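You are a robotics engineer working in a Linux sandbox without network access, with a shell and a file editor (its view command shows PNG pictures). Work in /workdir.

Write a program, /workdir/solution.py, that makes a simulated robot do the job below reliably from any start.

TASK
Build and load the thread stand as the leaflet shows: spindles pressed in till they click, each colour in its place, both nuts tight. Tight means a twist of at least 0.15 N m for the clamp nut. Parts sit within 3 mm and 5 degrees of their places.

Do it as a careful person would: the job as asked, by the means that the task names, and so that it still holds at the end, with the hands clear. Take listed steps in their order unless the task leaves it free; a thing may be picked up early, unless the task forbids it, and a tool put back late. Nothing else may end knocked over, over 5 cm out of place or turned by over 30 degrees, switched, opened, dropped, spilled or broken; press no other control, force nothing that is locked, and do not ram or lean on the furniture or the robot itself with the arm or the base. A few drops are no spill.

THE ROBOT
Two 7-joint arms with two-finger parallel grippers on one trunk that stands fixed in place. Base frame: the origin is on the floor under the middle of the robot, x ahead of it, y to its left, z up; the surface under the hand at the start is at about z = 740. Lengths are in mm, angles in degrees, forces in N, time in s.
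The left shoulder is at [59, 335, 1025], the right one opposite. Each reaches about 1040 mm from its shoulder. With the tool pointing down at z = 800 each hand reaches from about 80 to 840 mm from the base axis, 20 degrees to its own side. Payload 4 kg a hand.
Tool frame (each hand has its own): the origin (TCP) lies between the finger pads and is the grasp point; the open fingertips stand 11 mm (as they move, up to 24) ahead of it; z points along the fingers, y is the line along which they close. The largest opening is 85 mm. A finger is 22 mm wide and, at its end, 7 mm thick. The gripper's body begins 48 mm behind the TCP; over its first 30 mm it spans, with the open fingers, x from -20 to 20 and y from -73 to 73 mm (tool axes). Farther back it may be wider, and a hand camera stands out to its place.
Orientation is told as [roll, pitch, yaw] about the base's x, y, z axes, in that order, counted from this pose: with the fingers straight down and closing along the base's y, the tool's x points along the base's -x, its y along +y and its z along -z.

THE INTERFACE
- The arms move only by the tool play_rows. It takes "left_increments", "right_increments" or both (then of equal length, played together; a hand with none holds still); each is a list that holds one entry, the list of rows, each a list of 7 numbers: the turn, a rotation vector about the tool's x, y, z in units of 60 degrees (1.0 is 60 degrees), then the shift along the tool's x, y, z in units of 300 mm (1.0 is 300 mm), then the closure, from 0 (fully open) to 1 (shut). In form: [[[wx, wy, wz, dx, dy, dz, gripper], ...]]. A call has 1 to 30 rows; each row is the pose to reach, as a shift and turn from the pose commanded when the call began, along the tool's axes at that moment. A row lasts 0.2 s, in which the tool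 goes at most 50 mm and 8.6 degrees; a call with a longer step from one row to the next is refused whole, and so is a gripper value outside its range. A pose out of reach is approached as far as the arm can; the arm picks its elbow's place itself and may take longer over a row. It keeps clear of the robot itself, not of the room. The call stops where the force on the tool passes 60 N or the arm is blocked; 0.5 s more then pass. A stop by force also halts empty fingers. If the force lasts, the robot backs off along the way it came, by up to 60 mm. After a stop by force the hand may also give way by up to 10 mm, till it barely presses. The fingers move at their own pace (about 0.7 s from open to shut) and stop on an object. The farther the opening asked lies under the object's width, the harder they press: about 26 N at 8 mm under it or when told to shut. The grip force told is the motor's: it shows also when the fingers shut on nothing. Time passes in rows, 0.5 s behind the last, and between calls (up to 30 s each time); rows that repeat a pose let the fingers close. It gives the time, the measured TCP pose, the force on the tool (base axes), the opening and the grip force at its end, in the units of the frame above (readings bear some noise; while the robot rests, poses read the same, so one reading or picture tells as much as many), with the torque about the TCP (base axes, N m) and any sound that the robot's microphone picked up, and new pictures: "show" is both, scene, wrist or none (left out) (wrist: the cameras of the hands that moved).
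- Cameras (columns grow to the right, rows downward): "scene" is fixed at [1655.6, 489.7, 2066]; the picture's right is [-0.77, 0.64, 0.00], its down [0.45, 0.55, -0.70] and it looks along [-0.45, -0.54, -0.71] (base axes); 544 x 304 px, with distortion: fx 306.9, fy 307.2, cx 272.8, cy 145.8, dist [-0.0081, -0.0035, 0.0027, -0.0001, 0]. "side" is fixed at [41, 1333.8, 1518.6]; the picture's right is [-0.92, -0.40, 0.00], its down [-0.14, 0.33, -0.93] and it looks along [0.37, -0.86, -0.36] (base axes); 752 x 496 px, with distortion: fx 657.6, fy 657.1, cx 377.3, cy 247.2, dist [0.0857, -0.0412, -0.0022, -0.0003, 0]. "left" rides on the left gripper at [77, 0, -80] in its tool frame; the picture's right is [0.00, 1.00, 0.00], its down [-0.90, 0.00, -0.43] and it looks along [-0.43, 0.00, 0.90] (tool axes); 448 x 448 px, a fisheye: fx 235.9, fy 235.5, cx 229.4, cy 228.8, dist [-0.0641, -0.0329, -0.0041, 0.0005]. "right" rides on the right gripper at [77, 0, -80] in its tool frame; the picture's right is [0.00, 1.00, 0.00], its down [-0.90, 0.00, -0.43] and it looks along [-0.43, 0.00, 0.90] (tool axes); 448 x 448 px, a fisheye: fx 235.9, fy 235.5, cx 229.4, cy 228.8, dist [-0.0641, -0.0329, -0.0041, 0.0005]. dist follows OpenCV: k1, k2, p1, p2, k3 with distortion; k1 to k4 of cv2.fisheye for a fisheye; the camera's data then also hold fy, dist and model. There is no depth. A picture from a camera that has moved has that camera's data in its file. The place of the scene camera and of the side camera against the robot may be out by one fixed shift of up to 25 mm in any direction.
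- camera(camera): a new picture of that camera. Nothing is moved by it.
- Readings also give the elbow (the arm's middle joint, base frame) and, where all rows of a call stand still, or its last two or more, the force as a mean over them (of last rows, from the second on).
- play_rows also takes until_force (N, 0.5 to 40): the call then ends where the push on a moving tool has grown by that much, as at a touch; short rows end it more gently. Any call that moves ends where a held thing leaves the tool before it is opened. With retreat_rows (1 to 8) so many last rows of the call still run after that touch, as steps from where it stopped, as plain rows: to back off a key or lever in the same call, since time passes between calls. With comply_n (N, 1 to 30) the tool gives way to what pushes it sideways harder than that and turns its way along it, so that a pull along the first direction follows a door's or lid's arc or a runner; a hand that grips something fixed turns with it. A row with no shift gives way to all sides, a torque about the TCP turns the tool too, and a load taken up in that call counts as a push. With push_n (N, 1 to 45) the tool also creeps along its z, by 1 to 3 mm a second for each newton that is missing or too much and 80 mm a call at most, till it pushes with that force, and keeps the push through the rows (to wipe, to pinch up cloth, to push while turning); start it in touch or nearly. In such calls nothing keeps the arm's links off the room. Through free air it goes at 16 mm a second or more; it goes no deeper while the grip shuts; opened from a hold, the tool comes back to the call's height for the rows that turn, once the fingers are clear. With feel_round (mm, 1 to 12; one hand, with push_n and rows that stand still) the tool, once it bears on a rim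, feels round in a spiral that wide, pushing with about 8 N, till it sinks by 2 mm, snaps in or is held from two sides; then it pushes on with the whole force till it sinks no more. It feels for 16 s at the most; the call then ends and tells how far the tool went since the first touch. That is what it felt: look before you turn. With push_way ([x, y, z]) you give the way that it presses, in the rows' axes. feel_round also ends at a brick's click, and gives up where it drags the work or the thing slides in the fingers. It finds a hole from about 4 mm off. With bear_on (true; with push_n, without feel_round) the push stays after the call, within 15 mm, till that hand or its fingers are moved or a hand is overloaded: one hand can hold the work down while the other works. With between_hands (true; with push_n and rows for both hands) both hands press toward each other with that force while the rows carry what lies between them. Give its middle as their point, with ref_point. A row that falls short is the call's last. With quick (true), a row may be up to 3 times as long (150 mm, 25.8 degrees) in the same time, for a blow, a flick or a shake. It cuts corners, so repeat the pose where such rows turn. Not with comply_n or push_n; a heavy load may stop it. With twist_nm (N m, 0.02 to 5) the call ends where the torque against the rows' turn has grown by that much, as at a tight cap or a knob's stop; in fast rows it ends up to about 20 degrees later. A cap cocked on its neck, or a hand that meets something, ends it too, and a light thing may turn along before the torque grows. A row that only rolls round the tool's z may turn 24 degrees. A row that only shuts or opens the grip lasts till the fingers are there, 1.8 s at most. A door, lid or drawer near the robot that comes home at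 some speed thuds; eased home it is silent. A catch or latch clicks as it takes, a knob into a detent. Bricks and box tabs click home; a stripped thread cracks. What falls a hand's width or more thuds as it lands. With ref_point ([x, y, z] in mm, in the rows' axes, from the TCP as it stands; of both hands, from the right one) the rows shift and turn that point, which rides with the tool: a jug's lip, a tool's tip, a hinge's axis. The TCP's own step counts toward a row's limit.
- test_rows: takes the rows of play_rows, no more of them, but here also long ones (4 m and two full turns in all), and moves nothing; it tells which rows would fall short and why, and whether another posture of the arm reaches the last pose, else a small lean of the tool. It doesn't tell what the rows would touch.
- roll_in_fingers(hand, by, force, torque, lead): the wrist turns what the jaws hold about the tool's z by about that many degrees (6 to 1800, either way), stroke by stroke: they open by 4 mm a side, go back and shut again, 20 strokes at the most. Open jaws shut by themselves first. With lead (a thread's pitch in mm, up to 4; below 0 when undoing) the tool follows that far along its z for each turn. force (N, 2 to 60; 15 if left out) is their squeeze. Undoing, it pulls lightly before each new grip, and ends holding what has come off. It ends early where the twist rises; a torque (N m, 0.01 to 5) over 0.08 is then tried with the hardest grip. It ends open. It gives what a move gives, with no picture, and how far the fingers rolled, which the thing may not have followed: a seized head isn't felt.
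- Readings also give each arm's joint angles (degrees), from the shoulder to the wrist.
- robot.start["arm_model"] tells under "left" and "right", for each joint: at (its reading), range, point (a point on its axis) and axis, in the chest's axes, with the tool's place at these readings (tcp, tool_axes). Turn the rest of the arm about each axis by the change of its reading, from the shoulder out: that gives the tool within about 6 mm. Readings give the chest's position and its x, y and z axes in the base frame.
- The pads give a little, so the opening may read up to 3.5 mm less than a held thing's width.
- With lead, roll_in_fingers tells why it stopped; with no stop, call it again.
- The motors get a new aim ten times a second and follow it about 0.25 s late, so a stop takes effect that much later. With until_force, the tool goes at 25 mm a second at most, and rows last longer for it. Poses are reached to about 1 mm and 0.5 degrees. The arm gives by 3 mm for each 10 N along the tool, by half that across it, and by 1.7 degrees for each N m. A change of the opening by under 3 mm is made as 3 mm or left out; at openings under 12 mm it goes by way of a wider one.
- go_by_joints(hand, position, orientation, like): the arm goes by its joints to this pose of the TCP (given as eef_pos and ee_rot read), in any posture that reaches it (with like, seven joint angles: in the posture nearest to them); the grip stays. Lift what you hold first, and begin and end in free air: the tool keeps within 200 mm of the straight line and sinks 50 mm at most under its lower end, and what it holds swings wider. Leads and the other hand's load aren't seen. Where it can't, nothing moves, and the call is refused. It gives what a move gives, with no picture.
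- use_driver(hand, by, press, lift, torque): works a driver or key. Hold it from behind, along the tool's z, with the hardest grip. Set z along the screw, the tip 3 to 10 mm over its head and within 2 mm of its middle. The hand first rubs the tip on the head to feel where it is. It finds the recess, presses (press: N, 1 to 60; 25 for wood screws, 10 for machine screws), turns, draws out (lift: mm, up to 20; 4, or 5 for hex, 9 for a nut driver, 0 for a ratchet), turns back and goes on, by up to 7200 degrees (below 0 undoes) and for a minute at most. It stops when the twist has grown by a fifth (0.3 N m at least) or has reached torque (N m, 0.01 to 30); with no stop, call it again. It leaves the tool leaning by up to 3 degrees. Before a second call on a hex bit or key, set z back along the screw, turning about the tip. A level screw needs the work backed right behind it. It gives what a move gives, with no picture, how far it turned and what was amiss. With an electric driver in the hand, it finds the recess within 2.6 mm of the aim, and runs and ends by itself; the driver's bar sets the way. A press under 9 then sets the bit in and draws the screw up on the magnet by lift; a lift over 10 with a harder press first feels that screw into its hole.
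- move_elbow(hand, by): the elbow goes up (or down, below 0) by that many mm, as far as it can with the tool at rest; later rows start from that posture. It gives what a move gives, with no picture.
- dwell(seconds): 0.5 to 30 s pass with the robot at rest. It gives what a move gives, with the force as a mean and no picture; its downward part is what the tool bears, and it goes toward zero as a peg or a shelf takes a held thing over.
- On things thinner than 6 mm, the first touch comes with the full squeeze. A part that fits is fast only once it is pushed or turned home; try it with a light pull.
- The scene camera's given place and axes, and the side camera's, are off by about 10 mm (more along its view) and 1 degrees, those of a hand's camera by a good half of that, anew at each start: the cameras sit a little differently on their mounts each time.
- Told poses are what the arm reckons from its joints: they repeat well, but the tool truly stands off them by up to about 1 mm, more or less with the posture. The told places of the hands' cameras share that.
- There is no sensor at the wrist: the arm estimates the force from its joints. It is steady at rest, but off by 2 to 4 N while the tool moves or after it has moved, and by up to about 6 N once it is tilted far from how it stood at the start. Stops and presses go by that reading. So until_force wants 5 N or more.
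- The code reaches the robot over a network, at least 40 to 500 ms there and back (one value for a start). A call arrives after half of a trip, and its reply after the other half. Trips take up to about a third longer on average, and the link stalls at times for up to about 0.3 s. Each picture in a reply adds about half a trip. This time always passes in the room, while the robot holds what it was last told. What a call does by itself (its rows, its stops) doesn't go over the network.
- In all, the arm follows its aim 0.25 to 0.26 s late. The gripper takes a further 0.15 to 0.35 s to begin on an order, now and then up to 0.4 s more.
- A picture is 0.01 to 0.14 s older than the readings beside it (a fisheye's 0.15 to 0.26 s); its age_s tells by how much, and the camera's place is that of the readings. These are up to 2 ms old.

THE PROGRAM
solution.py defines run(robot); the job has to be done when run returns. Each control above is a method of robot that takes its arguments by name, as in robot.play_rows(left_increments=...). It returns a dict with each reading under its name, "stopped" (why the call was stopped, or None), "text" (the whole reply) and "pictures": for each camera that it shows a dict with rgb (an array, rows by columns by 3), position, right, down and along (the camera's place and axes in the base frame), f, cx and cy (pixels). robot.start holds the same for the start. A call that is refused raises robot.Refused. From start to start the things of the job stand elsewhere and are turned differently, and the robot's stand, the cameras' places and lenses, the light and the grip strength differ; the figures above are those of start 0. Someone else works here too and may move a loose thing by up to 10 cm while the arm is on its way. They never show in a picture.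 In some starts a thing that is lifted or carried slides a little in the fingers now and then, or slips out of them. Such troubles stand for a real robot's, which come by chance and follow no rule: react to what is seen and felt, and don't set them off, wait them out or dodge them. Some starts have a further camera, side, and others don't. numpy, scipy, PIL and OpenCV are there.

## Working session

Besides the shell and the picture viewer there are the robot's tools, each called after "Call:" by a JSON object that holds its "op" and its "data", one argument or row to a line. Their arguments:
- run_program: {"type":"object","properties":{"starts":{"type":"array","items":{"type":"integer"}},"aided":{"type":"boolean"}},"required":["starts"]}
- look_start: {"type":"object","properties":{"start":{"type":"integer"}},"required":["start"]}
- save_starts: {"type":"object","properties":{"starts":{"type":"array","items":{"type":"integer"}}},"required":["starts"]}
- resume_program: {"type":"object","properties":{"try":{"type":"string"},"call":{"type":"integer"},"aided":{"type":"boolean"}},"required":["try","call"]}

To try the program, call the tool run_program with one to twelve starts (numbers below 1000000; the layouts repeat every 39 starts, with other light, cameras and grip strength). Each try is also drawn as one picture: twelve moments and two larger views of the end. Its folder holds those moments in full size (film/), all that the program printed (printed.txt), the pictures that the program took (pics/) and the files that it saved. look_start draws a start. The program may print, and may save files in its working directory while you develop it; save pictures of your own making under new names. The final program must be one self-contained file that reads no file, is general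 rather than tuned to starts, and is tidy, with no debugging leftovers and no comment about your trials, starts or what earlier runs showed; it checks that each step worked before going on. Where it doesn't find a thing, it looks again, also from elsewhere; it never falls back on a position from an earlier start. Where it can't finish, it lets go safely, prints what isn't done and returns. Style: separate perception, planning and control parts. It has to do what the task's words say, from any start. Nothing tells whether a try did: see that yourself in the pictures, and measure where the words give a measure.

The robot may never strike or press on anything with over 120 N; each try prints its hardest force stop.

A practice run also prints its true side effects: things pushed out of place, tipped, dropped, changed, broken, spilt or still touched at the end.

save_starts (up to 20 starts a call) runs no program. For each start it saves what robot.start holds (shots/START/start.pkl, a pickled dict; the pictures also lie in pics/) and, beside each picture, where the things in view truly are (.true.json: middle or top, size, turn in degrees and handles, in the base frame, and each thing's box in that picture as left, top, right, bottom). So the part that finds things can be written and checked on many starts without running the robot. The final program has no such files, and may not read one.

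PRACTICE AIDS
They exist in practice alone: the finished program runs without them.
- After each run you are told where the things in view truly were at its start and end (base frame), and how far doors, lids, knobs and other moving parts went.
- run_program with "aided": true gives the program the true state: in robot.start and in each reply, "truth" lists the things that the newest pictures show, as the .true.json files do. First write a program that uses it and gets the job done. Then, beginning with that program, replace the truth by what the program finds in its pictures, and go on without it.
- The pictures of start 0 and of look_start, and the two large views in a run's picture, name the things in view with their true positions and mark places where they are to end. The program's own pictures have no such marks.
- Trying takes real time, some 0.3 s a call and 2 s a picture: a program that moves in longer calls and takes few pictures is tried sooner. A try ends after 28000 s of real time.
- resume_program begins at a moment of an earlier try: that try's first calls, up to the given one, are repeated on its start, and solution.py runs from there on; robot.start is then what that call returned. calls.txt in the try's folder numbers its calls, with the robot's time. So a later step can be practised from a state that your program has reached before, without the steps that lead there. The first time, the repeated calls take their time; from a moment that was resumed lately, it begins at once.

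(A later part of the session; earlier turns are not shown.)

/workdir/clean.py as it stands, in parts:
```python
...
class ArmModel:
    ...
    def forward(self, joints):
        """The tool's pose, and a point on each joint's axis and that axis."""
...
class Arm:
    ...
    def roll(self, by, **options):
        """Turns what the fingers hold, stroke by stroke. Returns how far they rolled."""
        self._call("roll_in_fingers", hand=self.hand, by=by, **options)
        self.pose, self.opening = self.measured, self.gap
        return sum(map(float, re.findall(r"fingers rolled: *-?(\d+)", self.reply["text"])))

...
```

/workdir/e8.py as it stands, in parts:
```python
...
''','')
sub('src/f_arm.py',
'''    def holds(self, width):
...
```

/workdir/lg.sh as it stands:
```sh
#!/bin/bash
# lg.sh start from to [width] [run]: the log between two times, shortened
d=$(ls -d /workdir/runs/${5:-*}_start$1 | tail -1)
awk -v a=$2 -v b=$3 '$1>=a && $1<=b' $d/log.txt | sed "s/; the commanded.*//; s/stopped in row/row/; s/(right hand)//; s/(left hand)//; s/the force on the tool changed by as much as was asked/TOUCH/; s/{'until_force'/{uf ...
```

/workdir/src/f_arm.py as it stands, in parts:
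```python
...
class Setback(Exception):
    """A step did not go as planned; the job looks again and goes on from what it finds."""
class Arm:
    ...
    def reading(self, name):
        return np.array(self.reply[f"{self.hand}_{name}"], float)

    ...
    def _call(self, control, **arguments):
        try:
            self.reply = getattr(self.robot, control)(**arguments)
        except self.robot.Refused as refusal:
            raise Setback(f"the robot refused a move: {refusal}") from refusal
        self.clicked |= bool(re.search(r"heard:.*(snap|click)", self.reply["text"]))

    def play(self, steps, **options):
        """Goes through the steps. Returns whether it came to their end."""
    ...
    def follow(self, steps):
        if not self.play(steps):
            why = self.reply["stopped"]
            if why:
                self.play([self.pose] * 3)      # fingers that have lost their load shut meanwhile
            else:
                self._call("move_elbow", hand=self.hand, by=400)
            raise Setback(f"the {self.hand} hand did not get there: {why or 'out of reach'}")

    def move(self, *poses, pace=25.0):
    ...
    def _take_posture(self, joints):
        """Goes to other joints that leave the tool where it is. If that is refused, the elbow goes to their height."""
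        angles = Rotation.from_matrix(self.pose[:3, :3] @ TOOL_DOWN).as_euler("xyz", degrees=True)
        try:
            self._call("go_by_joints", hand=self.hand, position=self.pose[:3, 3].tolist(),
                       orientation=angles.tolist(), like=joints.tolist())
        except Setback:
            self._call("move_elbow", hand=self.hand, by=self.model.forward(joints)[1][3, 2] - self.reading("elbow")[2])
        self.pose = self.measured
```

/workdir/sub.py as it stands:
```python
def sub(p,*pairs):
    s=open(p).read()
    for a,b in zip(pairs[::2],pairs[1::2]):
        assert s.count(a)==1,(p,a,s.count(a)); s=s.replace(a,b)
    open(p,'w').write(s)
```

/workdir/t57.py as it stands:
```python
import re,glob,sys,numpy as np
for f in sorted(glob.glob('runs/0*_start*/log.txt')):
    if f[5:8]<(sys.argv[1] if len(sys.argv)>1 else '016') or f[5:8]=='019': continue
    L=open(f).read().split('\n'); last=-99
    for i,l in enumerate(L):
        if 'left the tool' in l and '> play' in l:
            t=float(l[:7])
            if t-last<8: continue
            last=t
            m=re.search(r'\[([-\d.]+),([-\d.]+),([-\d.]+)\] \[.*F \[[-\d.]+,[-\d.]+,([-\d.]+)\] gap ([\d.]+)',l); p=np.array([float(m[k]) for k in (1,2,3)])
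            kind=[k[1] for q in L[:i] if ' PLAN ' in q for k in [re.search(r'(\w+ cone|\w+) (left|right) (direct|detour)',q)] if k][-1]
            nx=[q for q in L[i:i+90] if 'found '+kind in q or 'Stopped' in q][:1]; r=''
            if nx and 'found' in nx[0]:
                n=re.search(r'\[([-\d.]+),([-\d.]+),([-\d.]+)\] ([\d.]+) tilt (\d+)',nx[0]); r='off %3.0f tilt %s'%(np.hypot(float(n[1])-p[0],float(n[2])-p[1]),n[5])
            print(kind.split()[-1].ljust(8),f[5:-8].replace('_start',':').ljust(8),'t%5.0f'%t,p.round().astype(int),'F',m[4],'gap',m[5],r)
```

Call:
{"op": "run_program", "data": {
  "starts": [51,77,150,41,44,60,97,101,107,84],
  "aided": true
}}

```text
start 51: the program ran to its end; ended at 1398 s after 498 calls; force stops 0; side effects: none; picture: runs/022_start51/film.png
truly, at the start (base frame, mm): red mini cone middle [428.0, 270.0, 786.0], turned -17.0 degrees; yellow mini cone middle [639.0, -110.0, 786.0], turned -61.0 degrees; blue mini cone middle [549.0, 168.0, 786.0], turned -13.0 degrees; green mini cone middle [402.0, 195.0, 786.0], turned 47.0 degrees; white mini cone middle [322.0, 230.0, 786.0], turned 37.0 degrees; purple mini cone middle [355.0, 318.0, 786.0], turned 54.0 degrees; square post middle [570.0, -245.0, 836.0], turned -90.0 degrees; square post middle [570.0, -325.0, 836.0], turned -90.0 degrees; thread guide bar middle [352.0, -15.0, 766.0], turned -90.0 degrees; spare bobbin middle [397.0, 428.0, 750.0], turned -179.0 degrees; cone spindle middle [663.0, -329.0, 764.0], turned 106.0 degrees; cone spindle middle [351.0, -317.0, 764.0], turned -121.0 degrees; cone spindle middle [488.0, -378.0, 771.0], turned 176.0 degrees; cone spindle middle [279.0, -272.0, 759.0], turned -40.0 degrees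; cone spindle middle [458.0, -431.0, 764.0], turned -103.0 degrees; cone spindle middle [595.0, -398.0, 764.0], turned 84.0 degrees
truly, at the end (base frame, mm): red mini cone middle [546.0, 58.0, 808.0], turned 140.0 degrees; yellow mini cone middle [546.0, -15.0, 808.0], turned 39.0 degrees; blue mini cone middle [546.0, -87.0, 808.0], turned 17.0 degrees; green mini cone middle [466.0, 58.0, 808.0], turned -73.0 degrees; white mini cone middle [466.0, -16.0, 808.0], turned -133.0 degrees; purple mini cone middle [466.0, -86.0, 808.0], turned 146.0 degrees; square post middle [504.0, 113.0, 841.0], turned 90.0 degrees; square post middle [505.0, -142.0, 841.0], turned -90.0 degrees; thread guide bar middle [505.0, -14.0, 910.0], turned -90.0 degrees; spare bobbin middle [447.0, -143.0, 770.0], turned -54.0 degrees; cone spindle middle [465.0, 57.0, 789.0], turned 78.0 degrees; cone spindle middle [545.0, 57.0, 789.0], turned 110.0 degrees; cone spindle middle [465.0, -15.0, 789.0], turned 76.0 degrees; cone spindle middle [465.0, -87.0, 789.0], turned 71.0 degrees; cone spindle middle [545.0, -15.0, 789.0], turned 121.0 degrees; cone spindle middle [545.0, -87.0, 789.0], turned 172.0 degrees
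642 Setback with the red cone: the left hand did not get there: stopped in row 9 (left hand): the held thing left the tool; the commanded pose is now the 
826 Setback with the purple cone: the left hand did not get there: stopped in row 11 (left hand): the held thing left the tool; the commanded pose is now

start 77: the program ran to its end; ended at 1425 s after 424 calls; force stops 0; side effects: none; picture: runs/022_start77/film.png
truly, at the start (base frame, mm): red mini cone middle [536.0, 470.0, 786.0], turned -153.0 degrees; yellow mini cone middle [570.0, 285.0, 786.0], turned -90.0 degrees; blue mini cone middle [537.0, 355.0, 786.0], turned 58.0 degrees; green mini cone middle [632.0, 343.0, 786.0], turned -176.0 degrees; white mini cone middle [636.0, 267.0, 786.0], turned -10.0 degrees; purple mini cone middle [393.0, 397.0, 786.0], turned 179.0 degrees; square post middle [620.0, -145.0, 836.0], turned -90.0 degrees; square post middle [620.0, -225.0, 836.0], turned -90.0 degrees; thread guide bar middle [402.0, 85.0, 766.0], turned -90.0 degrees; spare bobbin middle [426.0, 488.0, 758.0], turned 174.0 degrees; cone spindle middle [374.0, -104.0, 764.0], turned 128.0 degrees; cone spindle middle [386.0, -304.0, 764.0], turned -2.0 degrees; cone spindle middle [432.0, -229.0, 764.0], turned -5.0 degrees; cone spindle middle [453.0, -342.0, 759.0], turned 172.0 degrees; cone spindle middle [673.0, -300.0, 764.0], turned 28.0 degrees; cone spindle middle [583.0, -278.0, 764.0], turned 142.0 degrees
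truly, at the end (base frame, mm): red mini cone middle [595.0, 157.0, 808.0], turned -52.0 degrees; yellow mini cone middle [595.0, 86.0, 808.0], turned 10.0 degrees; blue mini cone middle [595.0, 13.0, 808.0], turned 60.0 degrees; green mini cone middle [515.0, 157.0, 808.0], turned 144.0 degrees; white mini cone middle [515.0, 85.0, 808.0], turned -149.0 degrees; purple mini cone middle [514.0, 13.0, 808.0], turned 59.0 degrees; square post middle [555.0, 213.0, 840.0], turned 179.0 degrees; square post middle [555.0, -43.0, 840.0], turned -91.0 degrees; thread guide bar middle [555.0, 84.0, 910.0], turned 90.0 degrees; spare bobbin middle [498.0, -43.0, 770.0], turned 103.0 degrees; cone spindle middle [595.0, 13.0, 789.0], turned 71.0 degrees; cone spindle middle [595.0, 85.0, 789.0], turned 70.0 degrees; cone spindle middle [515.0, 85.0, 789.0], turned -48.0 degrees; cone spindle middle [595.0, 157.0, 789.0], turned 80.0 degrees; cone spindle middle [515.0, 157.0, 789.0], turned 179.0 degrees; cone spindle middle [515.0, 13.0, 789.0], turned 140.0 degrees
690 Setback with the blue cone: it is not where it was seen

start 150: the program ran to its end; ended at 1828 s after 566 calls; force stops 0; side effects: none; picture: runs/022_start150/film.png
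truly, at the start (base frame, mm): red mini cone middle [550.0, 384.0, 786.0], turned 83.0 degrees; yellow mini cone middle [490.0, 204.0, 786.0], turned -146.0 degrees; blue mini cone middle [678.0, 164.0, 786.0], turned -92.0 degrees; green mini cone middle [650.0, 284.0, 786.0], turned -29.0 degrees; white mini cone middle [647.0, 472.0, 759.0], turned 178.0 degrees; purple mini cone middle [456.0, 284.0, 786.0], turned 1.0 degrees; square post middle [670.0, -245.0, 836.0], turned -90.0 degrees; square post middle [670.0, -325.0, 836.0], turned -90.0 degrees; thread guide bar middle [452.0, -15.0, 766.0], turned -90.0 degrees; spare bobbin middle [510.0, 280.0, 758.0], turned 67.0 degrees; cone spindle middle [712.0, -191.0, 764.0], turned -169.0 degrees; cone spindle middle [447.0, -403.0, 764.0], turned -62.0 degrees; cone spindle middle [485.0, -239.0, 770.0], turned 96.0 degrees; cone spindle middle [631.0, -241.0, 764.0], turned 175.0 degrees; cone spindle middle [734.0, -258.0, 764.0], turned 21.0 degrees; cone spindle middle [737.0, -347.0, 764.0], turned 16.0 degrees
truly, at the end (base frame, mm): red mini cone middle [646.0, 57.0, 808.0], turned 13.0 degrees; yellow mini cone middle [646.0, -15.0, 808.0], turned -176.0 degrees; blue mini cone middle [646.0, -87.0, 808.0], turned -132.0 degrees; green mini cone middle [566.0, 57.0, 808.0], turned -69.0 degrees; white mini cone middle [566.0, -15.0, 808.0], turned -178.0 degrees; purple mini cone middle [566.0, -87.0, 808.0], turned -159.0 degrees; square post middle [605.0, 113.0, 841.0], turned 179.0 degrees; square post middle [605.0, -142.0, 841.0], turned -90.0 degrees; thread guide bar middle [605.0, -14.0, 910.0], turned -90.0 degrees; spare bobbin middle [548.0, -143.0, 770.0], turned 148.0 degrees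; cone spindle middle [645.0, -15.0, 789.0], turned 109.0 degrees; cone spindle middle [645.0, -87.0, 789.0], turned 167.0 degrees; cone spindle middle [645.0, 57.0, 789.0], turned 89.0 degrees; cone spindle middle [565.0, -87.0, 789.0], turned -174.0 degrees; cone spindle middle [565.0, -15.0, 789.0], turned -180.0 degrees; cone spindle middle [565.0, 57.0, 789.0], turned 82.0 degrees

start 41: the program ran to its end; ended at 1419 s after 481 calls; force stops 0; side effects: none; picture: runs/022_start41/film.png
truly, at the start (base frame, mm): red mini cone middle [695.0, 303.0, 786.0], turned -4.0 degrees; yellow mini cone middle [538.0, 299.0, 786.0], turned -157.0 degrees; blue mini cone middle [675.0, 214.0, 786.0], turned 116.0 degrees; green mini cone middle [567.0, 218.0, 786.0], turned -154.0 degrees; white mini cone middle [670.0, 421.0, 759.0], turned -20.0 degrees; purple mini cone middle [477.0, 231.0, 786.0], turned -177.0 degrees; square post middle [670.0, -295.0, 836.0], turned -90.0 degrees; square post middle [670.0, -375.0, 836.0], turned -90.0 degrees; thread guide bar middle [452.0, -65.0, 766.0], turned -90.0 degrees; spare bobbin middle [683.0, 139.0, 758.0], turned -123.0 degrees; cone spindle middle [447.0, -406.0, 764.0], turned -176.0 degrees; cone spindle middle [671.0, -246.0, 764.0], turned -19.0 degrees; cone spindle middle [566.0, -492.0, 764.0], turned -96.0 degrees; cone spindle middle [503.0, -461.0, 764.0], turned 127.0 degrees; cone spindle middle [480.0, -269.0, 764.0], turned -100.0 degrees; cone spindle middle [762.0, -385.0, 764.0], turned -174.0 degrees
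truly, at the end (base frame, mm): red mini cone middle [646.0, 7.0, 808.0], turned 166.0 degrees; yellow mini cone middle [646.0, -65.0, 808.0], turned 45.0 degrees; blue mini cone middle [646.0, -136.0, 808.0], turned -159.0 degrees; green mini cone middle [566.0, 8.0, 808.0], turned -14.0 degrees; white mini cone middle [566.0, -65.0, 808.0], turned -152.0 degrees; purple mini cone middle [566.0, -137.0, 808.0], turned 3.0 degrees; square post middle [605.0, 63.0, 840.0], turned -91.0 degrees; square post middle [605.0, -193.0, 840.0], turned -92.0 degrees; thread guide bar middle [606.0, -65.0, 910.0], turned -90.0 degrees; spare bobbin middle [548.0, -193.0, 770.0], turned 107.0 degrees; cone spindle middle [645.0, -65.0, 789.0], turned 73.0 degrees; cone spindle middle [565.0, -137.0, 789.0], turned 179.0 degrees; cone spindle middle [565.0, 7.0, 789.0], turned 52.0 degrees; cone spindle middle [645.0, -137.0, 789.0], turned -149.0 degrees; cone spindle middle [645.0, 7.0, 789.0], turned 132.0 degrees; cone spindle middle [565.0, -65.0, 789.0], turned -162.0 degrees
622 Setback with the blue cone: the left hand did not get there: stopped in row 4 (left hand): the held thing left the tool; the commanded pose is now the
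757 Setback with the white cone: it has slipped out of the fingers

start 44: the program ran to its end; ended at 1312 s after 448 calls; force stops 0; side effects: none; picture: runs/022_start44/film.png
truly, at the start (base frame, mm): red mini cone middle [564.0, 113.0, 786.0], turned -35.0 degrees; yellow mini cone middle [382.0, 79.0, 786.0], turned -160.0 degrees; blue mini cone middle [348.0, 165.0, 786.0], turned 58.0 degrees; green mini cone middle [480.0, 157.0, 786.0], turned -13.0 degrees; white mini cone middle [400.0, 365.0, 759.0], turned -168.0 degrees; purple mini cone middle [586.0, 252.0, 786.0], turned 39.0 degrees; square post middle [570.0, -345.0, 836.0], turned -90.0 degrees; square post middle [570.0, -425.0, 836.0], turned -90.0 degrees; thread guide bar middle [352.0, -115.0, 766.0], turned -90.0 degrees; spare bobbin middle [537.0, 324.0, 751.0], turned 137.0 degrees; cone spindle middle [393.0, -324.0, 770.0], turned 25.0 degrees; cone spindle middle [280.0, -307.0, 758.0], turned -99.0 degrees; cone spindle middle [310.0, -391.0, 764.0], turned -24.0 degrees; cone spindle middle [444.0, -522.0, 764.0], turned 15.0 degrees; cone spindle middle [611.0, -390.0, 764.0], turned -24.0 degrees; cone spindle middle [649.0, -291.0, 764.0], turned -111.0 degrees
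truly, at the end (base frame, mm): red mini cone middle [546.0, -43.0, 808.0], turned 94.0 degrees; yellow mini cone middle [546.0, -115.0, 808.0], turned -60.0 degrees; blue mini cone middle [546.0, -186.0, 808.0], turned 166.0 degrees; green mini cone middle [466.0, -42.0, 808.0], turned -144.0 degrees; white mini cone middle [465.0, -115.0, 808.0], turned 48.0 degrees; purple mini cone middle [466.0, -186.0, 808.0], turned -150.0 degrees; square post middle [505.0, 13.0, 840.0], turned 179.0 degrees; square post middle [505.0, -243.0, 840.0], turned -91.0 degrees; thread guide bar middle [506.0, -116.0, 910.0], turned -90.0 degrees; spare bobbin middle [447.0, -242.0, 770.0], turned -73.0 degrees; cone spindle middle [545.0, -187.0, 789.0], turned -21.0 degrees; cone spindle middle [465.0, -115.0, 789.0], turned 3.0 degrees; cone spindle middle [545.0, -115.0, 789.0], turned 9.0 degrees; cone spindle middle [545.0, -43.0, 789.0], turned 40.0 degrees; cone spindle middle [465.0, -187.0, 789.0], turned 169.0 degrees; cone spindle middle [465.0, -43.0, 789.0], turned 64.0 degrees
363 Setback with spindle 4: the right hand did not get there: stopped in row 11 (right hand): the held thing left the tool; the commanded pose is now the 
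595 Setback with the red cone: the left hand did not get there: stopped in row 4 (left hand): the held thing left the tool; the commanded pose is now the

start 60: the program ran to its end; ended at 1335 s after 442 calls; force stops 0; side effects: none; picture: runs/022_start60/film.png
truly, at the start (base frame, mm): red mini cone middle [591.0, 358.0, 786.0], turned -96.0 degrees; yellow mini cone middle [451.0, 321.0, 786.0], turned -160.0 degrees; blue mini cone middle [672.0, 402.0, 786.0], turned 81.0 degrees; green mini cone middle [631.0, 197.0, 786.0], turned 95.0 degrees; white mini cone middle [518.0, 411.0, 786.0], turned -83.0 degrees; purple mini cone middle [696.0, 237.0, 786.0], turned 103.0 degrees; square post middle [670.0, -245.0, 836.0], turned -90.0 degrees; square post middle [670.0, -325.0, 836.0], turned -90.0 degrees; thread guide bar middle [452.0, -15.0, 766.0], turned -90.0 degrees; spare bobbin middle [543.0, 246.0, 758.0], turned 173.0 degrees; cone spindle middle [630.0, -407.0, 764.0], turned 160.0 degrees; cone spindle middle [713.0, -411.0, 764.0], turned 113.0 degrees; cone spindle middle [744.0, -237.0, 764.0], turned -71.0 degrees; cone spindle middle [760.0, -328.0, 764.0], turned 137.0 degrees; cone spindle middle [383.0, -264.0, 765.0], turned 73.0 degrees; cone spindle middle [712.0, -136.0, 764.0], turned -13.0 degrees
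truly, at the end (base frame, mm): red mini cone middle [645.0, 58.0, 808.0], turned -156.0 degrees; yellow mini cone middle [645.0, -14.0, 808.0], turned 71.0 degrees; blue mini cone middle [645.0, -86.0, 808.0], turned -68.0 degrees; green mini cone middle [565.0, 58.0, 808.0], turned -35.0 degrees; white mini cone middle [565.0, -14.0, 808.0], turned 127.0 degrees; purple mini cone middle [566.0, -86.0, 808.0], turned 173.0 degrees; square post middle [605.0, 113.0, 841.0], turned 179.0 degrees; square post middle [605.0, -142.0, 841.0], turned -91.0 degrees; thread guide bar middle [605.0, -15.0, 910.0], turned -90.0 degrees; spare bobbin middle [547.0, -143.0, 770.0], turned -66.0 degrees; cone spindle middle [565.0, -15.0, 789.0], turned 80.0 degrees; cone spindle middle [645.0, -15.0, 789.0], turned 111.0 degrees; cone spindle middle [565.0, -87.0, 789.0], turned 80.0 degrees; cone spindle middle [565.0, 57.0, 789.0], turned 70.0 degrees; cone spindle middle [645.0, 57.0, 789.0], turned 120.0 degrees; cone spindle middle [645.0, -87.0, 789.0], turned 30.0 degrees

start 97: the program ran to its end; ended at 1308 s after 450 calls; force stops 0; side effects: none; picture: runs/022_start97/film.png
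truly, at the start (base frame, mm): red mini cone middle [426.0, 221.0, 786.0], turned 11.0 degrees; yellow mini cone middle [593.0, 138.0, 786.0], turned 81.0 degrees; blue mini cone middle [593.0, 286.0, 786.0], turned 37.0 degrees; green mini cone middle [480.0, 376.0, 759.0], turned 176.0 degrees; white mini cone middle [481.0, 82.0, 786.0], turned 12.0 degrees; purple mini cone middle [353.0, 380.0, 759.0], turned -3.0 degrees; square post middle [570.0, -345.0, 836.0], turned -90.0 degrees; square post middle [570.0, -425.0, 836.0], turned -90.0 degrees; thread guide bar middle [352.0, -115.0, 766.0], turned -90.0 degrees; spare bobbin middle [319.0, 210.0, 758.0], turned 115.0 degrees; cone spindle middle [363.0, -467.0, 764.0], turned -168.0 degrees; cone spindle middle [656.0, -454.0, 764.0], turned 59.0 degrees; cone spindle middle [654.0, -358.0, 764.0], turned 108.0 degrees; cone spindle middle [560.0, -525.0, 764.0], turned -81.0 degrees; cone spindle middle [629.0, -289.0, 764.0], turned 133.0 degrees; cone spindle middle [313.0, -362.0, 764.0], turned -125.0 degrees
truly, at the end (base frame, mm): red mini cone middle [545.0, -44.0, 808.0], turned -118.0 degrees; yellow mini cone middle [546.0, -115.0, 808.0], turned -179.0 degrees; blue mini cone middle [545.0, -188.0, 808.0], turned -83.0 degrees; green mini cone middle [465.0, -44.0, 808.0], turned -174.0 degrees; white mini cone middle [465.0, -116.0, 808.0], turned -58.0 degrees; purple mini cone middle [466.0, -188.0, 808.0], turned -148.0 degrees; square post middle [505.0, -243.0, 840.0], turned -92.0 degrees; square post middle [505.0, 13.0, 840.0], turned -91.0 degrees; thread guide bar middle [506.0, -115.0, 910.0], turned 90.0 degrees; spare bobbin middle [448.0, -243.0, 770.0], turned -15.0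 degrees; cone spindle middle [545.0, -187.0, 789.0], turned -175.0 degrees; cone spindle middle [465.0, -43.0, 789.0], turned 177.0 degrees; cone spindle middle [465.0, -115.0, 789.0], turned 53.0 degrees; cone spindle middle [545.0, -43.0, 789.0], turned -172.0 degrees; cone spindle middle [545.0, -115.0, 789.0], turned -169.0 degrees; cone spindle middle [465.0, -187.0, 789.0], turned -166.0 degrees
279 Setback with spindle 3: the right hand did not get there: stopped in row 7 (right hand): the held thing left the tool; the commanded pose is now the m

start 101: the program ran to its end; ended at 1508 s after 489 calls; force stops 0; side effects: none; picture: runs/022_start101/film.png
truly, at the start (base frame, mm): red mini cone middle [460.0, 245.0, 786.0], turned 34.0 degrees; yellow mini cone middle [709.0, 273.0, 786.0], turned 5.0 degrees; blue mini cone middle [633.0, 173.0, 786.0], turned -29.0 degrees; green mini cone middle [470.0, 102.0, 786.0], turned 117.0 degrees; white mini cone middle [571.0, 364.0, 759.0], turned 2.0 degrees; purple mini cone middle [708.0, 69.0, 786.0], turned -79.0 degrees; square post middle [720.0, -345.0, 836.0], turned -90.0 degrees; square post middle [720.0, -425.0, 836.0], turned -90.0 degrees; thread guide bar middle [502.0, -115.0, 766.0], turned -90.0 degrees; spare bobbin middle [507.0, 163.0, 758.0], turned 54.0 degrees; cone spindle middle [775.0, -350.0, 764.0], turned 67.0 degrees; cone spindle middle [492.0, -472.0, 764.0], turned 3.0 degrees; cone spindle middle [439.0, -371.0, 758.0], turned 57.0 degrees; cone spindle middle [590.0, -525.0, 764.0], turned -100.0 degrees; cone spindle middle [513.0, -522.0, 764.0], turned 78.0 degrees; cone spindle middle [773.0, -509.0, 764.0], turned -5.0 degrees
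truly, at the end (base frame, mm): red mini cone middle [695.0, -44.0, 808.0], turned 148.0 degrees; yellow mini cone middle [696.0, -115.0, 808.0], turned -95.0 degrees; blue mini cone middle [696.0, -186.0, 808.0], turned -8.0 degrees; green mini cone middle [616.0, -43.0, 808.0], turned 148.0 degrees; white mini cone middle [616.0, -115.0, 808.0], turned -80.0 degrees; purple mini cone middle [616.0, -188.0, 808.0], turned -108.0 degrees; square post middle [655.0, 13.0, 840.0], turned -1.0 degrees; square post middle [655.0, -243.0, 840.0], turned -2.0 degrees; thread guide bar middle [655.0, -114.0, 910.0], turned -90.0 degrees; spare bobbin middle [598.0, -243.0, 770.0], turned -104.0 degrees; cone spindle middle [615.0, -187.0, 789.0], turned -147.0 degrees; cone spindle middle [615.0, -43.0, 789.0], turned -147.0 degrees; cone spindle middle [695.0, -43.0, 789.0], turned 127.0 degrees; cone spindle middle [695.0, -115.0, 789.0], turned 68.0 degrees; cone spindle middle [615.0, -115.0, 789.0], turned -139.0 degrees; cone spindle middle [695.0, -187.0, 789.0], turned 12.0 degrees
658 Setback with the red cone: it is not where it was seen

start 107: the program ran to its end; ended at 1594 s after 572 calls; force stops 0; side effects: none; picture: runs/022_start107/film.png
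truly, at the start (base frame, mm): red mini cone middle [617.0, 357.0, 786.0], turned 139.0 degrees; yellow mini cone middle [393.0, 342.0, 786.0], turned 119.0 degrees; blue mini cone middle [461.0, 353.0, 786.0], turned 168.0 degrees; green mini cone middle [457.0, 489.0, 786.0], turned -11.0 degrees; white mini cone middle [645.0, 499.0, 786.0], turned 93.0 degrees; purple mini cone middle [507.0, 417.0, 786.0], turned 100.0 degrees; square post middle [670.0, -145.0, 836.0], turned -90.0 degrees; square post middle [670.0, -225.0, 836.0], turned -90.0 degrees; thread guide bar middle [452.0, 85.0, 766.0], turned -90.0 degrees; spare bobbin middle [415.0, 409.0, 758.0], turned 165.0 degrees; cone spindle middle [398.0, -261.0, 764.0], turned 156.0 degrees; cone spindle middle [495.0, -180.0, 771.0], turned 31.0 degrees; cone spindle middle [761.0, -189.0, 764.0], turned 81.0 degrees; cone spindle middle [517.0, -330.0, 764.0], turned -78.0 degrees; cone spindle middle [708.0, -180.0, 764.0], turned -179.0 degrees; cone spindle middle [758.0, -124.0, 764.0], turned 167.0 degrees
truly, at the end (base frame, mm): red mini cone middle [646.0, 158.0, 808.0], turned -141.0 degrees; yellow mini cone middle [646.0, 86.0, 808.0], turned -21.0 degrees; blue mini cone middle [646.0, 14.0, 808.0], turned -52.0 degrees; green mini cone middle [564.0, 157.0, 808.0], turned 39.0 degrees; white mini cone middle [565.0, 86.0, 808.0], turned -145.0 degrees; purple mini cone middle [566.0, 13.0, 808.0], turned 1.0 degrees; square post middle [605.0, 213.0, 840.0], turned -1.0 degrees; square post middle [605.0, -43.0, 840.0], turned -91.0 degrees; thread guide bar middle [605.0, 86.0, 910.0], turned -90.0 degrees; spare bobbin middle [548.0, -43.0, 770.0], turned 164.0 degrees; cone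 spindle middle [645.0, 157.0, 789.0], turned 140.0 degrees; cone spindle middle [645.0, 85.0, 789.0], turned 128.0 degrees; cone spindle middle [565.0, 85.0, 789.0], turned 78.0 degrees; cone spindle middle [565.0, 157.0, 789.0], turned 90.0 degrees; cone spindle middle [565.0, 13.0, 789.0], turned 66.0 degrees; cone spindle middle [645.0, 13.0, 789.0], turned 89.0 degrees

start 84: the program ran to its end; ended at 1341 s after 449 calls; force stops 0; side effects: none; picture: runs/022_start84/film.png
truly, at the start (base frame, mm): red mini cone middle [476.0, 468.0, 759.0], turned 4.0 degrees; yellow mini cone middle [428.0, 235.0, 786.0], turned 54.0 degrees; blue mini cone middle [556.0, 254.0, 786.0], turned 178.0 degrees; green mini cone middle [306.0, 304.0, 786.0], turned 144.0 degrees; white mini cone middle [569.0, 405.0, 786.0], turned 40.0 degrees; purple mini cone middle [365.0, 474.0, 759.0], turned 12.0 degrees; square post middle [570.0, -245.0, 836.0], turned -90.0 degrees; square post middle [570.0, -325.0, 836.0], turned -90.0 degrees; thread guide bar middle [352.0, -15.0, 766.0], turned -90.0 degrees; spare bobbin middle [378.0, 174.0, 758.0], turned -65.0 degrees; cone spindle middle [351.0, -367.0, 764.0], turned 99.0 degrees; cone spindle middle [413.0, -374.0, 770.0], turned 103.0 degrees; cone spindle middle [473.0, -426.0, 764.0], turned 61.0 degrees; cone spindle middle [350.0, -217.0, 764.0], turned 68.0 degrees; cone spindle middle [639.0, -95.0, 764.0], turned 29.0 degrees; cone spindle middle [595.0, -395.0, 764.0], turned -161.0 degrees
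truly, at the end (base frame, mm): red mini cone middle [545.0, 57.0, 808.0], turned -174.0 degrees; yellow mini cone middle [545.0, -15.0, 808.0], turned -166.0 degrees; blue mini cone middle [546.0, -86.0, 808.0], turned -141.0 degrees; green mini cone middle [465.0, 58.0, 808.0], turned -166.0 degrees; white mini cone middle [466.0, -14.0, 808.0], turned 80.0 degrees; purple mini cone middle [466.0, -86.0, 808.0], turned 129.0 degrees; square post middle [505.0, 113.0, 840.0], turned 89.0 degrees; square post middle [505.0, -143.0, 840.0], turned -91.0 degrees; thread guide bar middle [506.0, -13.0, 910.0], turned -90.0 degrees; spare bobbin middle [447.0, -143.0, 770.0], turned 133.0 degrees; cone spindle middle [545.0, -87.0, 789.0], turned 2.0 degrees; cone spindle middle [465.0, 57.0, 789.0], turned 18.0 degrees; cone spindle middle [545.0, -15.0, 789.0], turned -146.0 degrees; cone spindle middle [465.0, -15.0, 789.0], turned -86.0 degrees; cone spindle middle [545.0, 57.0, 789.0], turned 58.0 degrees; cone spindle middle [465.0, -87.0, 789.0], turned 71.0 degrees
742 Setback with the purple cone: the left hand did not get there: stopped in row 6 (left hand): the held thing left the tool; the commanded pose is now t
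```

```bash
cd /workdir; for d in runs/022_*; do echo -n "${d#runs/022_} "; grep '> roll' $d/log.txt | sed -E 's/.*(fingers rolled: *[-0-9]+).*/\1/' | tr '\n' ';' | sed 's/fingers rolled://g'; grep -c twist $d/log.txt | tr '\n' ' '; tail -1 $d/log.txt; done; grep '> roll' runs/022_start84/log.txt | cut -c1-420; ls runs/022_start84 runs/022_start84/film
```

```text
start101  880; 890; 406; 880; 720; 553;2 1507.8 END real 2416
start107  930; 900; 322; 870; 720; 579;2 1593.5 END real 2687
start150  760; 720; 682; 910; 710; 500;2 1828.2 END real 2684
start41  970; 730; 476; 840; 900; 424;2 1419.1 END real 2361
start44  940; 900; 329; 990; 720; 450;2 1311.8 END real 2194
start51  880; 900; 399; 930; 720; 476;2 1397.6 END real 2446
start60  780; 710; 682; 920; 710; 502;2 1334.8 END real 2238
start77  1000; 900; 277; 940; 900; 322;2 1425.0 END real 2292
start84  880; 900; 399; 940; 720; 502;2 1340.7 END real 2287
start97  790; 900; 476; 840; 720; 604;2 1308.1 END real 2192
 972.3     > roll r 0 {'by': 1800, 'lead': 0.8, 'torque': 0.25} [503.2,112.8,945.8] [-1.0,-0.0,60.0] F [-4.0,2.0,-1.0] gap 38.5 E[247,-70,1298] ['fingers rolled: 880.0', 'strokes: 6']
1045.8     > roll r 0 {'by': 1800, 'lead': 0.8, 'torque': 0.25} [503.7,113.0,943.7] [-0.0,0.0,60.0] F [-2.0,2.0,-1.0] gap 38.0 E[253,-70,1294] ['fingers rolled: 900.0', 'strokes: 6']
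1097.3     > roll r 0 {'by': 1800, 'lead': 0.8, 'torque': 0.25} [505.0,114.3,943.0] [1.0,-0.0,-108.0] F [-2.0,1.0,1.0] gap 38.0 E[308,-128,1298] ['fingers rolled: 399.0', 'strokes: 5', 'stopped: the twist at the wrist rose to the torque asked for']
1215.0     > roll r 0 {'by': 1800, 'lead': 0.8, 'torque': 0.25} [505.7,-142.8,945.1] [0.0,-0.0,-0.0] F [-2.0,1.0,1.0] gap 38.0 E[209,-128,1362] ['fingers rolled: 940.0', 'strokes: 6']
1275.4     > roll r 0 {'by': 1800, 'lead': 0.8, 'torque': 0.25} [505.0,-142.8,943.3] [-1.0,-0.0,-0.0] F [-4.0,0.0,0.0] gap 38.0 E[207,-119,1358] ['fingers rolled: 720.0', 'strokes: 5']
1329.5     > roll r 0 {'by': 1800, 'lead': 0.8, 'torque': 0.25} [504.6,-143.4,943.5] [-0.0,0.0,85.0] F [-4.0,-1.0,-0.0] gap 38.0 E[224,-191,1387] ['fingers rolled: 502.0', 'strokes: 5', 'stopped: the twist at the wrist rose to the torque asked for']
runs/022_start84:
calls.txt
dev.pkl
film
film.png
log.txt
pics
printed.txt
solution.py

runs/022_start84/film:
00_0s.png
01_37s.png
02_95s.png
03_126s.png
04_192s.png
05_275s.png
06_391s.png
07_547s.png
08_756s.png
09_888s.png
10_1102s.png
11_1341s.png
```

View /workdir/runs/022_start84/film.png

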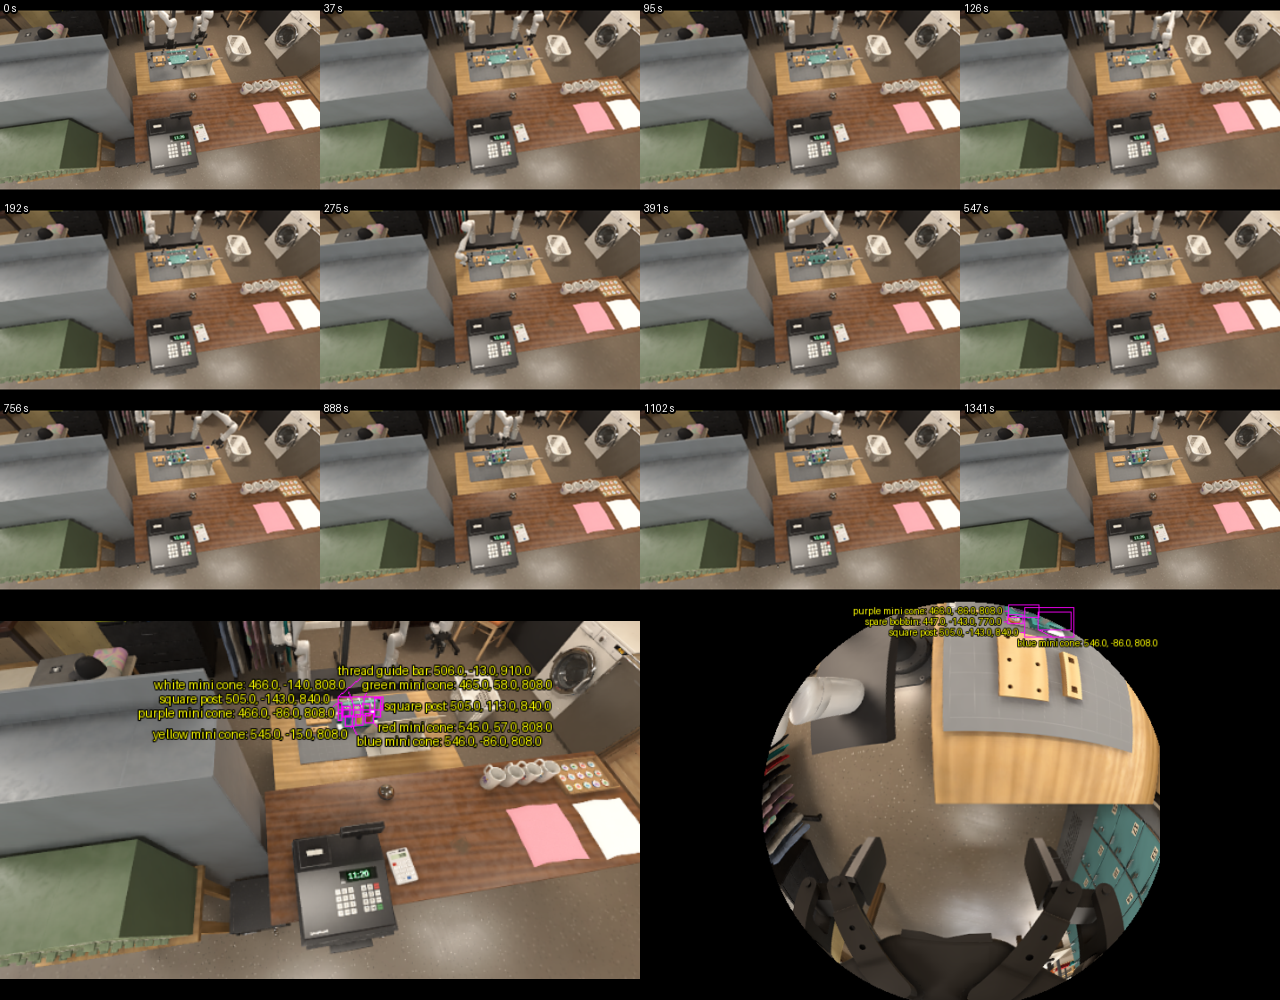

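```bash
cd /workdir && ./lg.sh 41 728 790 170 | tail -32; python3 t57.py 022; grep -E "search|found" runs/022_start150/log.txt | cut -c1-120 | sed -n 16,50p
```

```text
 728.5 r 17 [331,-479.4,1100.3] [0,-0,-90] F [1,-0,-1] gap 85.1 E[55,-333,1446] 
 735.5 l 30 [676.7,454.3,857.8] [-0,-34,-99] F [0,1,-1] gap 85.1 E[429,480,1160] 
 736.8 l 3 [676.2,454.1,832.4] [0,-34,-98] F [1,0,-1] gap 85.1 
 736.8 recheck True white cone view 86 0.85 moved [0.1,0.7,-0] true-seen [-1.2,0.1,-0.9] tilt 94/94
 738.8 l 1 [676.3,454.1,832.7] [0,-34,-98] F [2,0,-1] gap 53.1 
 739.9 l 2 [676.7,454.2,797.2] [0,-34,-98] F [1,-1,-1] gap 53.1 
 742.4 l 9 {uf: 10} [672.9,434.7,769.1] [-0,-34,-98] F [1,0,-1] gap 53.1 
 744.3 l 1 [673.4,435.2,769] [0,-34,-99] F [1,1,2] gap 39.7 
 746.5 l 4 [673.6,435,857.7] [-0,-34,-99] F [1,-0,-1] gap 39 
 747.3 > go_b l 0 [673.5,435,857.5] [-0,-34,-99] F [0,-1,-1] gap 0 E[426,465,1182] [stopped : the held thing left the tool
 748.6 l 1 [673.5,435,857.5] [-0,-34,-99] F [1,-1,-1] gap 0 
 750.8 > go_b l 0 [672.9,435.7,857.2] [0,-34,-99] F [0,1,-2] gap 0 E[406,512,1180] 
 757.2 l 28 [556.5,-68,898.9] [-1,60,-171] F [3,2,1] gap 0 E[148,21,1297] 
 757.2 !! Setback with the white cone: it has slipped out of the fingers
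 758.7 l 1 [556.5,-68,899.1] [-1,60,-170] F [3,2,1] gap 52.5 
 760.4 l 4 [527.3,-73.1,951.6] [-1,60,-170] F [1,2,0] gap 52.5 
 761.9 l 1 [527.4,-73.2,951.4] [-1,60,-170] F [1,2,0] gap 85.1 
 764.7 l 8 [385.2,-87.7,887.6] [6,19,-164] F [1,0,-1] gap 85.1 
 768 l 11 [570.4,-42.8,937.2] [-0,-19,-120] F [1,0,-2] gap 85.1 E[363,212,1292] 
 773.2 l 20 [514.2,-96.3,926.7] [-8,-5,151] F [2,0,-0] gap 85.1 E[330,104,1255] 
 773.2 recheck True guide bar view 88 0.97 moved [-0.4,-0.7,-0] true-seen [-0.4,0.6,-0.2] tilt 0/0
 773.2 search [white cone] [556,-67,752] [190,190] views 88 3 2s
 777.8 l 8 [453,-64.6,895.9] [-0,19,180] F [1,0,-0] gap 85.1 
 781.5 l 13 [549.9,-93.6,946.9] [0,-20,-120] F [1,1,-1] gap 85.1 E[353,182,1288] 
 784.6 l 10 [493,-104.5,924] [-10,2,-165] F [1,2,-1] gap 85.1 E[302,88,1269] 
 784.6 in place False view 91 true-seen [116.2,586.8,-49.2] tilt 93/0
 787.9 l 10 [661,115.8,981.7] [0,-0,-165] F [0,0,-0] gap 85.1 E[375,245,1290] 
cone     022:41   t  621 [672 164 850] F 3.0 gap 0.0 off  27 tilt 94
spindle  022:44   t  362 [ 664 -294  869] F 1.0 gap 0.0 off  11 tilt 106
cone     022:44   t  594 [564  94 844] F 7.0 gap 0.0 off   5 tilt 0
cone     022:51   t  641 [452 234 843] F 8.0 gap 0.0 off  18 tilt 0
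cone     022:51   t  824 [392 179 836] F -0.0 gap 0.0 off  48 tilt 94
cone     022:84   t  740 [377 412 822] F 2.0 gap 0.0 off  81 tilt 94
spindle  022:97   t  278 [ 670 -341  826] F -0.0 gap 0.0 off  63 tilt 106
 107.0   found bobbin [510.0,280.0,758.0] 0.84 tilt 0 true-seen [-0.2,0.2,-0.1] tilt 0/0
 156.3 search ['red cone'] [550.0,383.0,786.0] [71.0,71.0] views 21 3 1s
 156.3   found red cone [550.0,384.0,786.0] 0.85 tilt 0 true-seen [0.3,-0.2,-0.1] tilt 0/0
 169.6 search ['blue cone'] [678.0,164.0,786.0] [71.0,71.0] views 24 3 1s
 169.6   found blue cone [678.0,164.0,786.0] 0.82 tilt 0 true-seen [0.2,0.2,-0.1] tilt 0/0
 181.6 search ['green cone'] [650.0,284.0,786.0] [71.0,71.0] views 27 3 1s
 181.6   found green cone [650.0,284.0,786.0] 0.81 tilt 0 true-seen [0.1,0.2,-0.1] tilt 0/0
 199.8 search ['purple cone'] [457.0,284.0,786.0] [71.0,71.0] views 30 3 1s
 199.8   found purple cone [456.0,284.0,786.0] 0.82 tilt 0 true-seen [-0.0,0.1,-0.1] tilt 0/0
 219.8 search ['spindle'] [485.0,-239.0,771.0] [63.0,63.0] views 33 3 0s
 219.8   found spindle [485.0,-239.0,771.0] 0.95 tilt 84 true-seen [0.2,0.1,-1.2] tilt 84/84
 236.4 search ['spindle'] [632.0,-241.0,764.0] [63.0,63.0] views 36 3 1s
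 236.4   found spindle [631.0,-240.0,764.0] 0.73 tilt 106 true-seen [-0.2,-0.9,-0.2] tilt 106/106
 259.9 search ['nut'] [376.0,-199.0,754.0] [44.0,44.0] views 39 3 1s
 259.9   found nut [374.0,-199.0,753.0] 0.60 tilt 90 no truth
 259.9 search ['nut'] [605.0,-15.0,770.0] [290.0,590.0] views 1 20 3s
 315.9 search ['nut'] [605.0,-15.0,770.0] [290.0,590.0] views 1 34 6s
 315.9   found nut [374.0,-199.0,753.0] 0.71 tilt 90 no truth
 343.9 search ['nut'] [374.0,-199.0,753.0] [44.0,44.0] views 56 3 1s
 343.9   found nut [374.0,-199.0,753.0] 0.60 tilt 90 no truth
 343.9 search ['nut'] [605.0,-15.0,770.0] [290.0,590.0] views 1 34 5s
 479.2 search ['nut'] [605.0,-15.0,770.0] [290.0,590.0] views 1 66 12s
 479.2   found nut [374.0,-199.0,753.0] 0.66 tilt 90 no truth
 513.5 search ['nut'] [374.0,-199.0,753.0] [44.0,44.0] views 91 3 1s
 513.5   found nut [374.0,-199.0,753.0] 0.60 tilt 90 no truth
 513.5 search ['nut'] [605.0,-15.0,770.0] [290.0,590.0] views 1 66 6s
```

```bash
cd /workdir && grep -hE '> (go_b|move)' runs/0{13,14,15,16,17,18,19,20,21,22}_*/log.txt | sed -E 's/^.*> (go_b|move).*gap [0-9.]+ *(E\[[-0-9,]*\])?/\1/; s/[0-9.]+/N/g' | cut -c1-200 | sort | uniq -c | sort -rn | head; echo; grep -h '!!' runs/0{20,21,22}_*/log.txt | sed -E 's/^.*!! //; s/Setback with [^:]*: //; s/[0-9]+/N/g; s/(left|right) hand/H/g' | cut -c1-110 | sort | uniq -c | sort -rn
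```

```text
     77 go_b 
     54 go_b
      8 move 
      2 move ['left hand out of reach, approached as far as the arm can: row N']
      1 go_b['hardest press of base, trunk or arm so far: N N', 'stops so far: N']
      1 go_b ['stopped (left hand): the held thing left the tool; the commanded pose is now the measured one']

     22 the H did not get there: stopped in row N (H): the held thing left the tool; the commanded pose is now the mea
      8 it is not where it was seen
      3 the fingers did not get hold of it
      2 the H did not get there: out of reach
      2 it lies otherwise than it seemed
      1 it has slipped out of the fingers
      1 it has slid in the fingers
      1 Stopped: the purple cone is not to be found. Not done: the purple cone, the left post, the right post, the guigrep: runs/018_*/log.txt: No such file or directory
grep: runs/019_*/log.txt: No such file or directory
```

```bash
cd /workdir && python3 - <<'EOF'
from sub import sub
sub('src/f_arm.py',
'''        if not self.play(steps):
            why = self.reply["stopped"]
            if why:
                self.play([self.pose] * 3)      # fingers that have lost their load shut meanwhile
            else:
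                self._call("move_elbow", hand=self.hand, by=400)
            raise Setback(f"the {self.hand} hand did not get there: {why or 'out of reach'}")
''','''        """Goes through the steps, or raises a setback. An arm that falls short lifts its elbow."""
        if not self.play(steps):
            self._check_stop()
            self._call("move_elbow", hand=self.hand, by=400)
            raise Setback(f"the {self.hand} hand does not reach there")

    def _check_stop(self):
        why = self.reply["stopped"]
        if why:
            self.play([self.pose] * 3)      # fingers that have lost their load shut meanwhile
            raise Setback(why.split(";")[0])
''',
'''            self._call("move_elbow", hand=self.hand, by=self.model.forward(joints)[1][3, 2] - self.reading("elbow")[2])
        self.pose = self.measured
''','''            self._call("move_elbow", hand=self.hand, by=self.model.forward(joints)[1][3, 2] - self.reading("elbow")[2])
        self.pose = self.measured
        self._check_stop()
''')
EOF
for f in runs/0{20,21,22}_*/log.txt; do grep -B1 -H '!! .*not where it was' $f | grep recheck | sed 's/runs.//; s/.log.txt.//; s/_start/:/' | cut -c1-150; done; grep -H -E '!!.*(get hold|out of reach|otherwise)' runs/0{20,21,22}_*/log.txt | sed 's/runs.//; s/.log.txt.//; s/_start/:/' | cut -c1-150
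```

```text
020:471108.8 recheck False nut view 108 0.74 moved [0.0,0.0,0.0] no truth
021:111 740.3 recheck False spindle view 124 0.72 moved [0.0,0.0,0.0] true-seen [-0.6,-1.2,-0.2] tilt 106/106
021:111 784.8 recheck False spindle view 131 0.63 moved [0.0,0.0,0.0] true-seen [-1.1,-0.7,-0.2] tilt 106/106
021:1111719.5 recheck False nut view 258 0.69 moved [0.0,0.0,0.0] no truth
021:70 666.3 recheck False yellow cone view 69 0.90 moved [0.0,0.0,0.0] true-seen [-55.1,-42.8,-0.3] tilt 0/0
021:77 630.8 recheck False red cone view 66 0.81 moved [0.0,0.0,0.0] true-seen [83.6,-32.0,0.0] tilt 0/0
022:101 658.2 recheck False red cone view 72 0.83 moved [0.0,0.0,0.0] true-seen [74.5,35.6,-0.1] tilt 0/0
022:77 689.6 recheck False blue cone view 72 0.85 moved [0.0,0.0,0.0] true-seen [-79.1,-33.1,-0.1] tilt 0/0
020:54 587.5 !! Setback with the bobbin: the fingers did not get hold of it
020:63 625.5 !! Setback with the bobbin: the fingers did not get hold of it
021:1111050.9 !! Setback with spindle 6: it lies otherwise than it seemed
021:1111410.8 !! Setback with the right post: it lies otherwise than it seemed
021:71 545.0 !! Setback with the bobbin: the fingers did not get hold of it
021:77 543.7 !! Setback with spindle 6: the left hand did not get there: out of reach
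021:77 547.5 !! Setback with spindle 6: the left hand did not get there: out of reach
```

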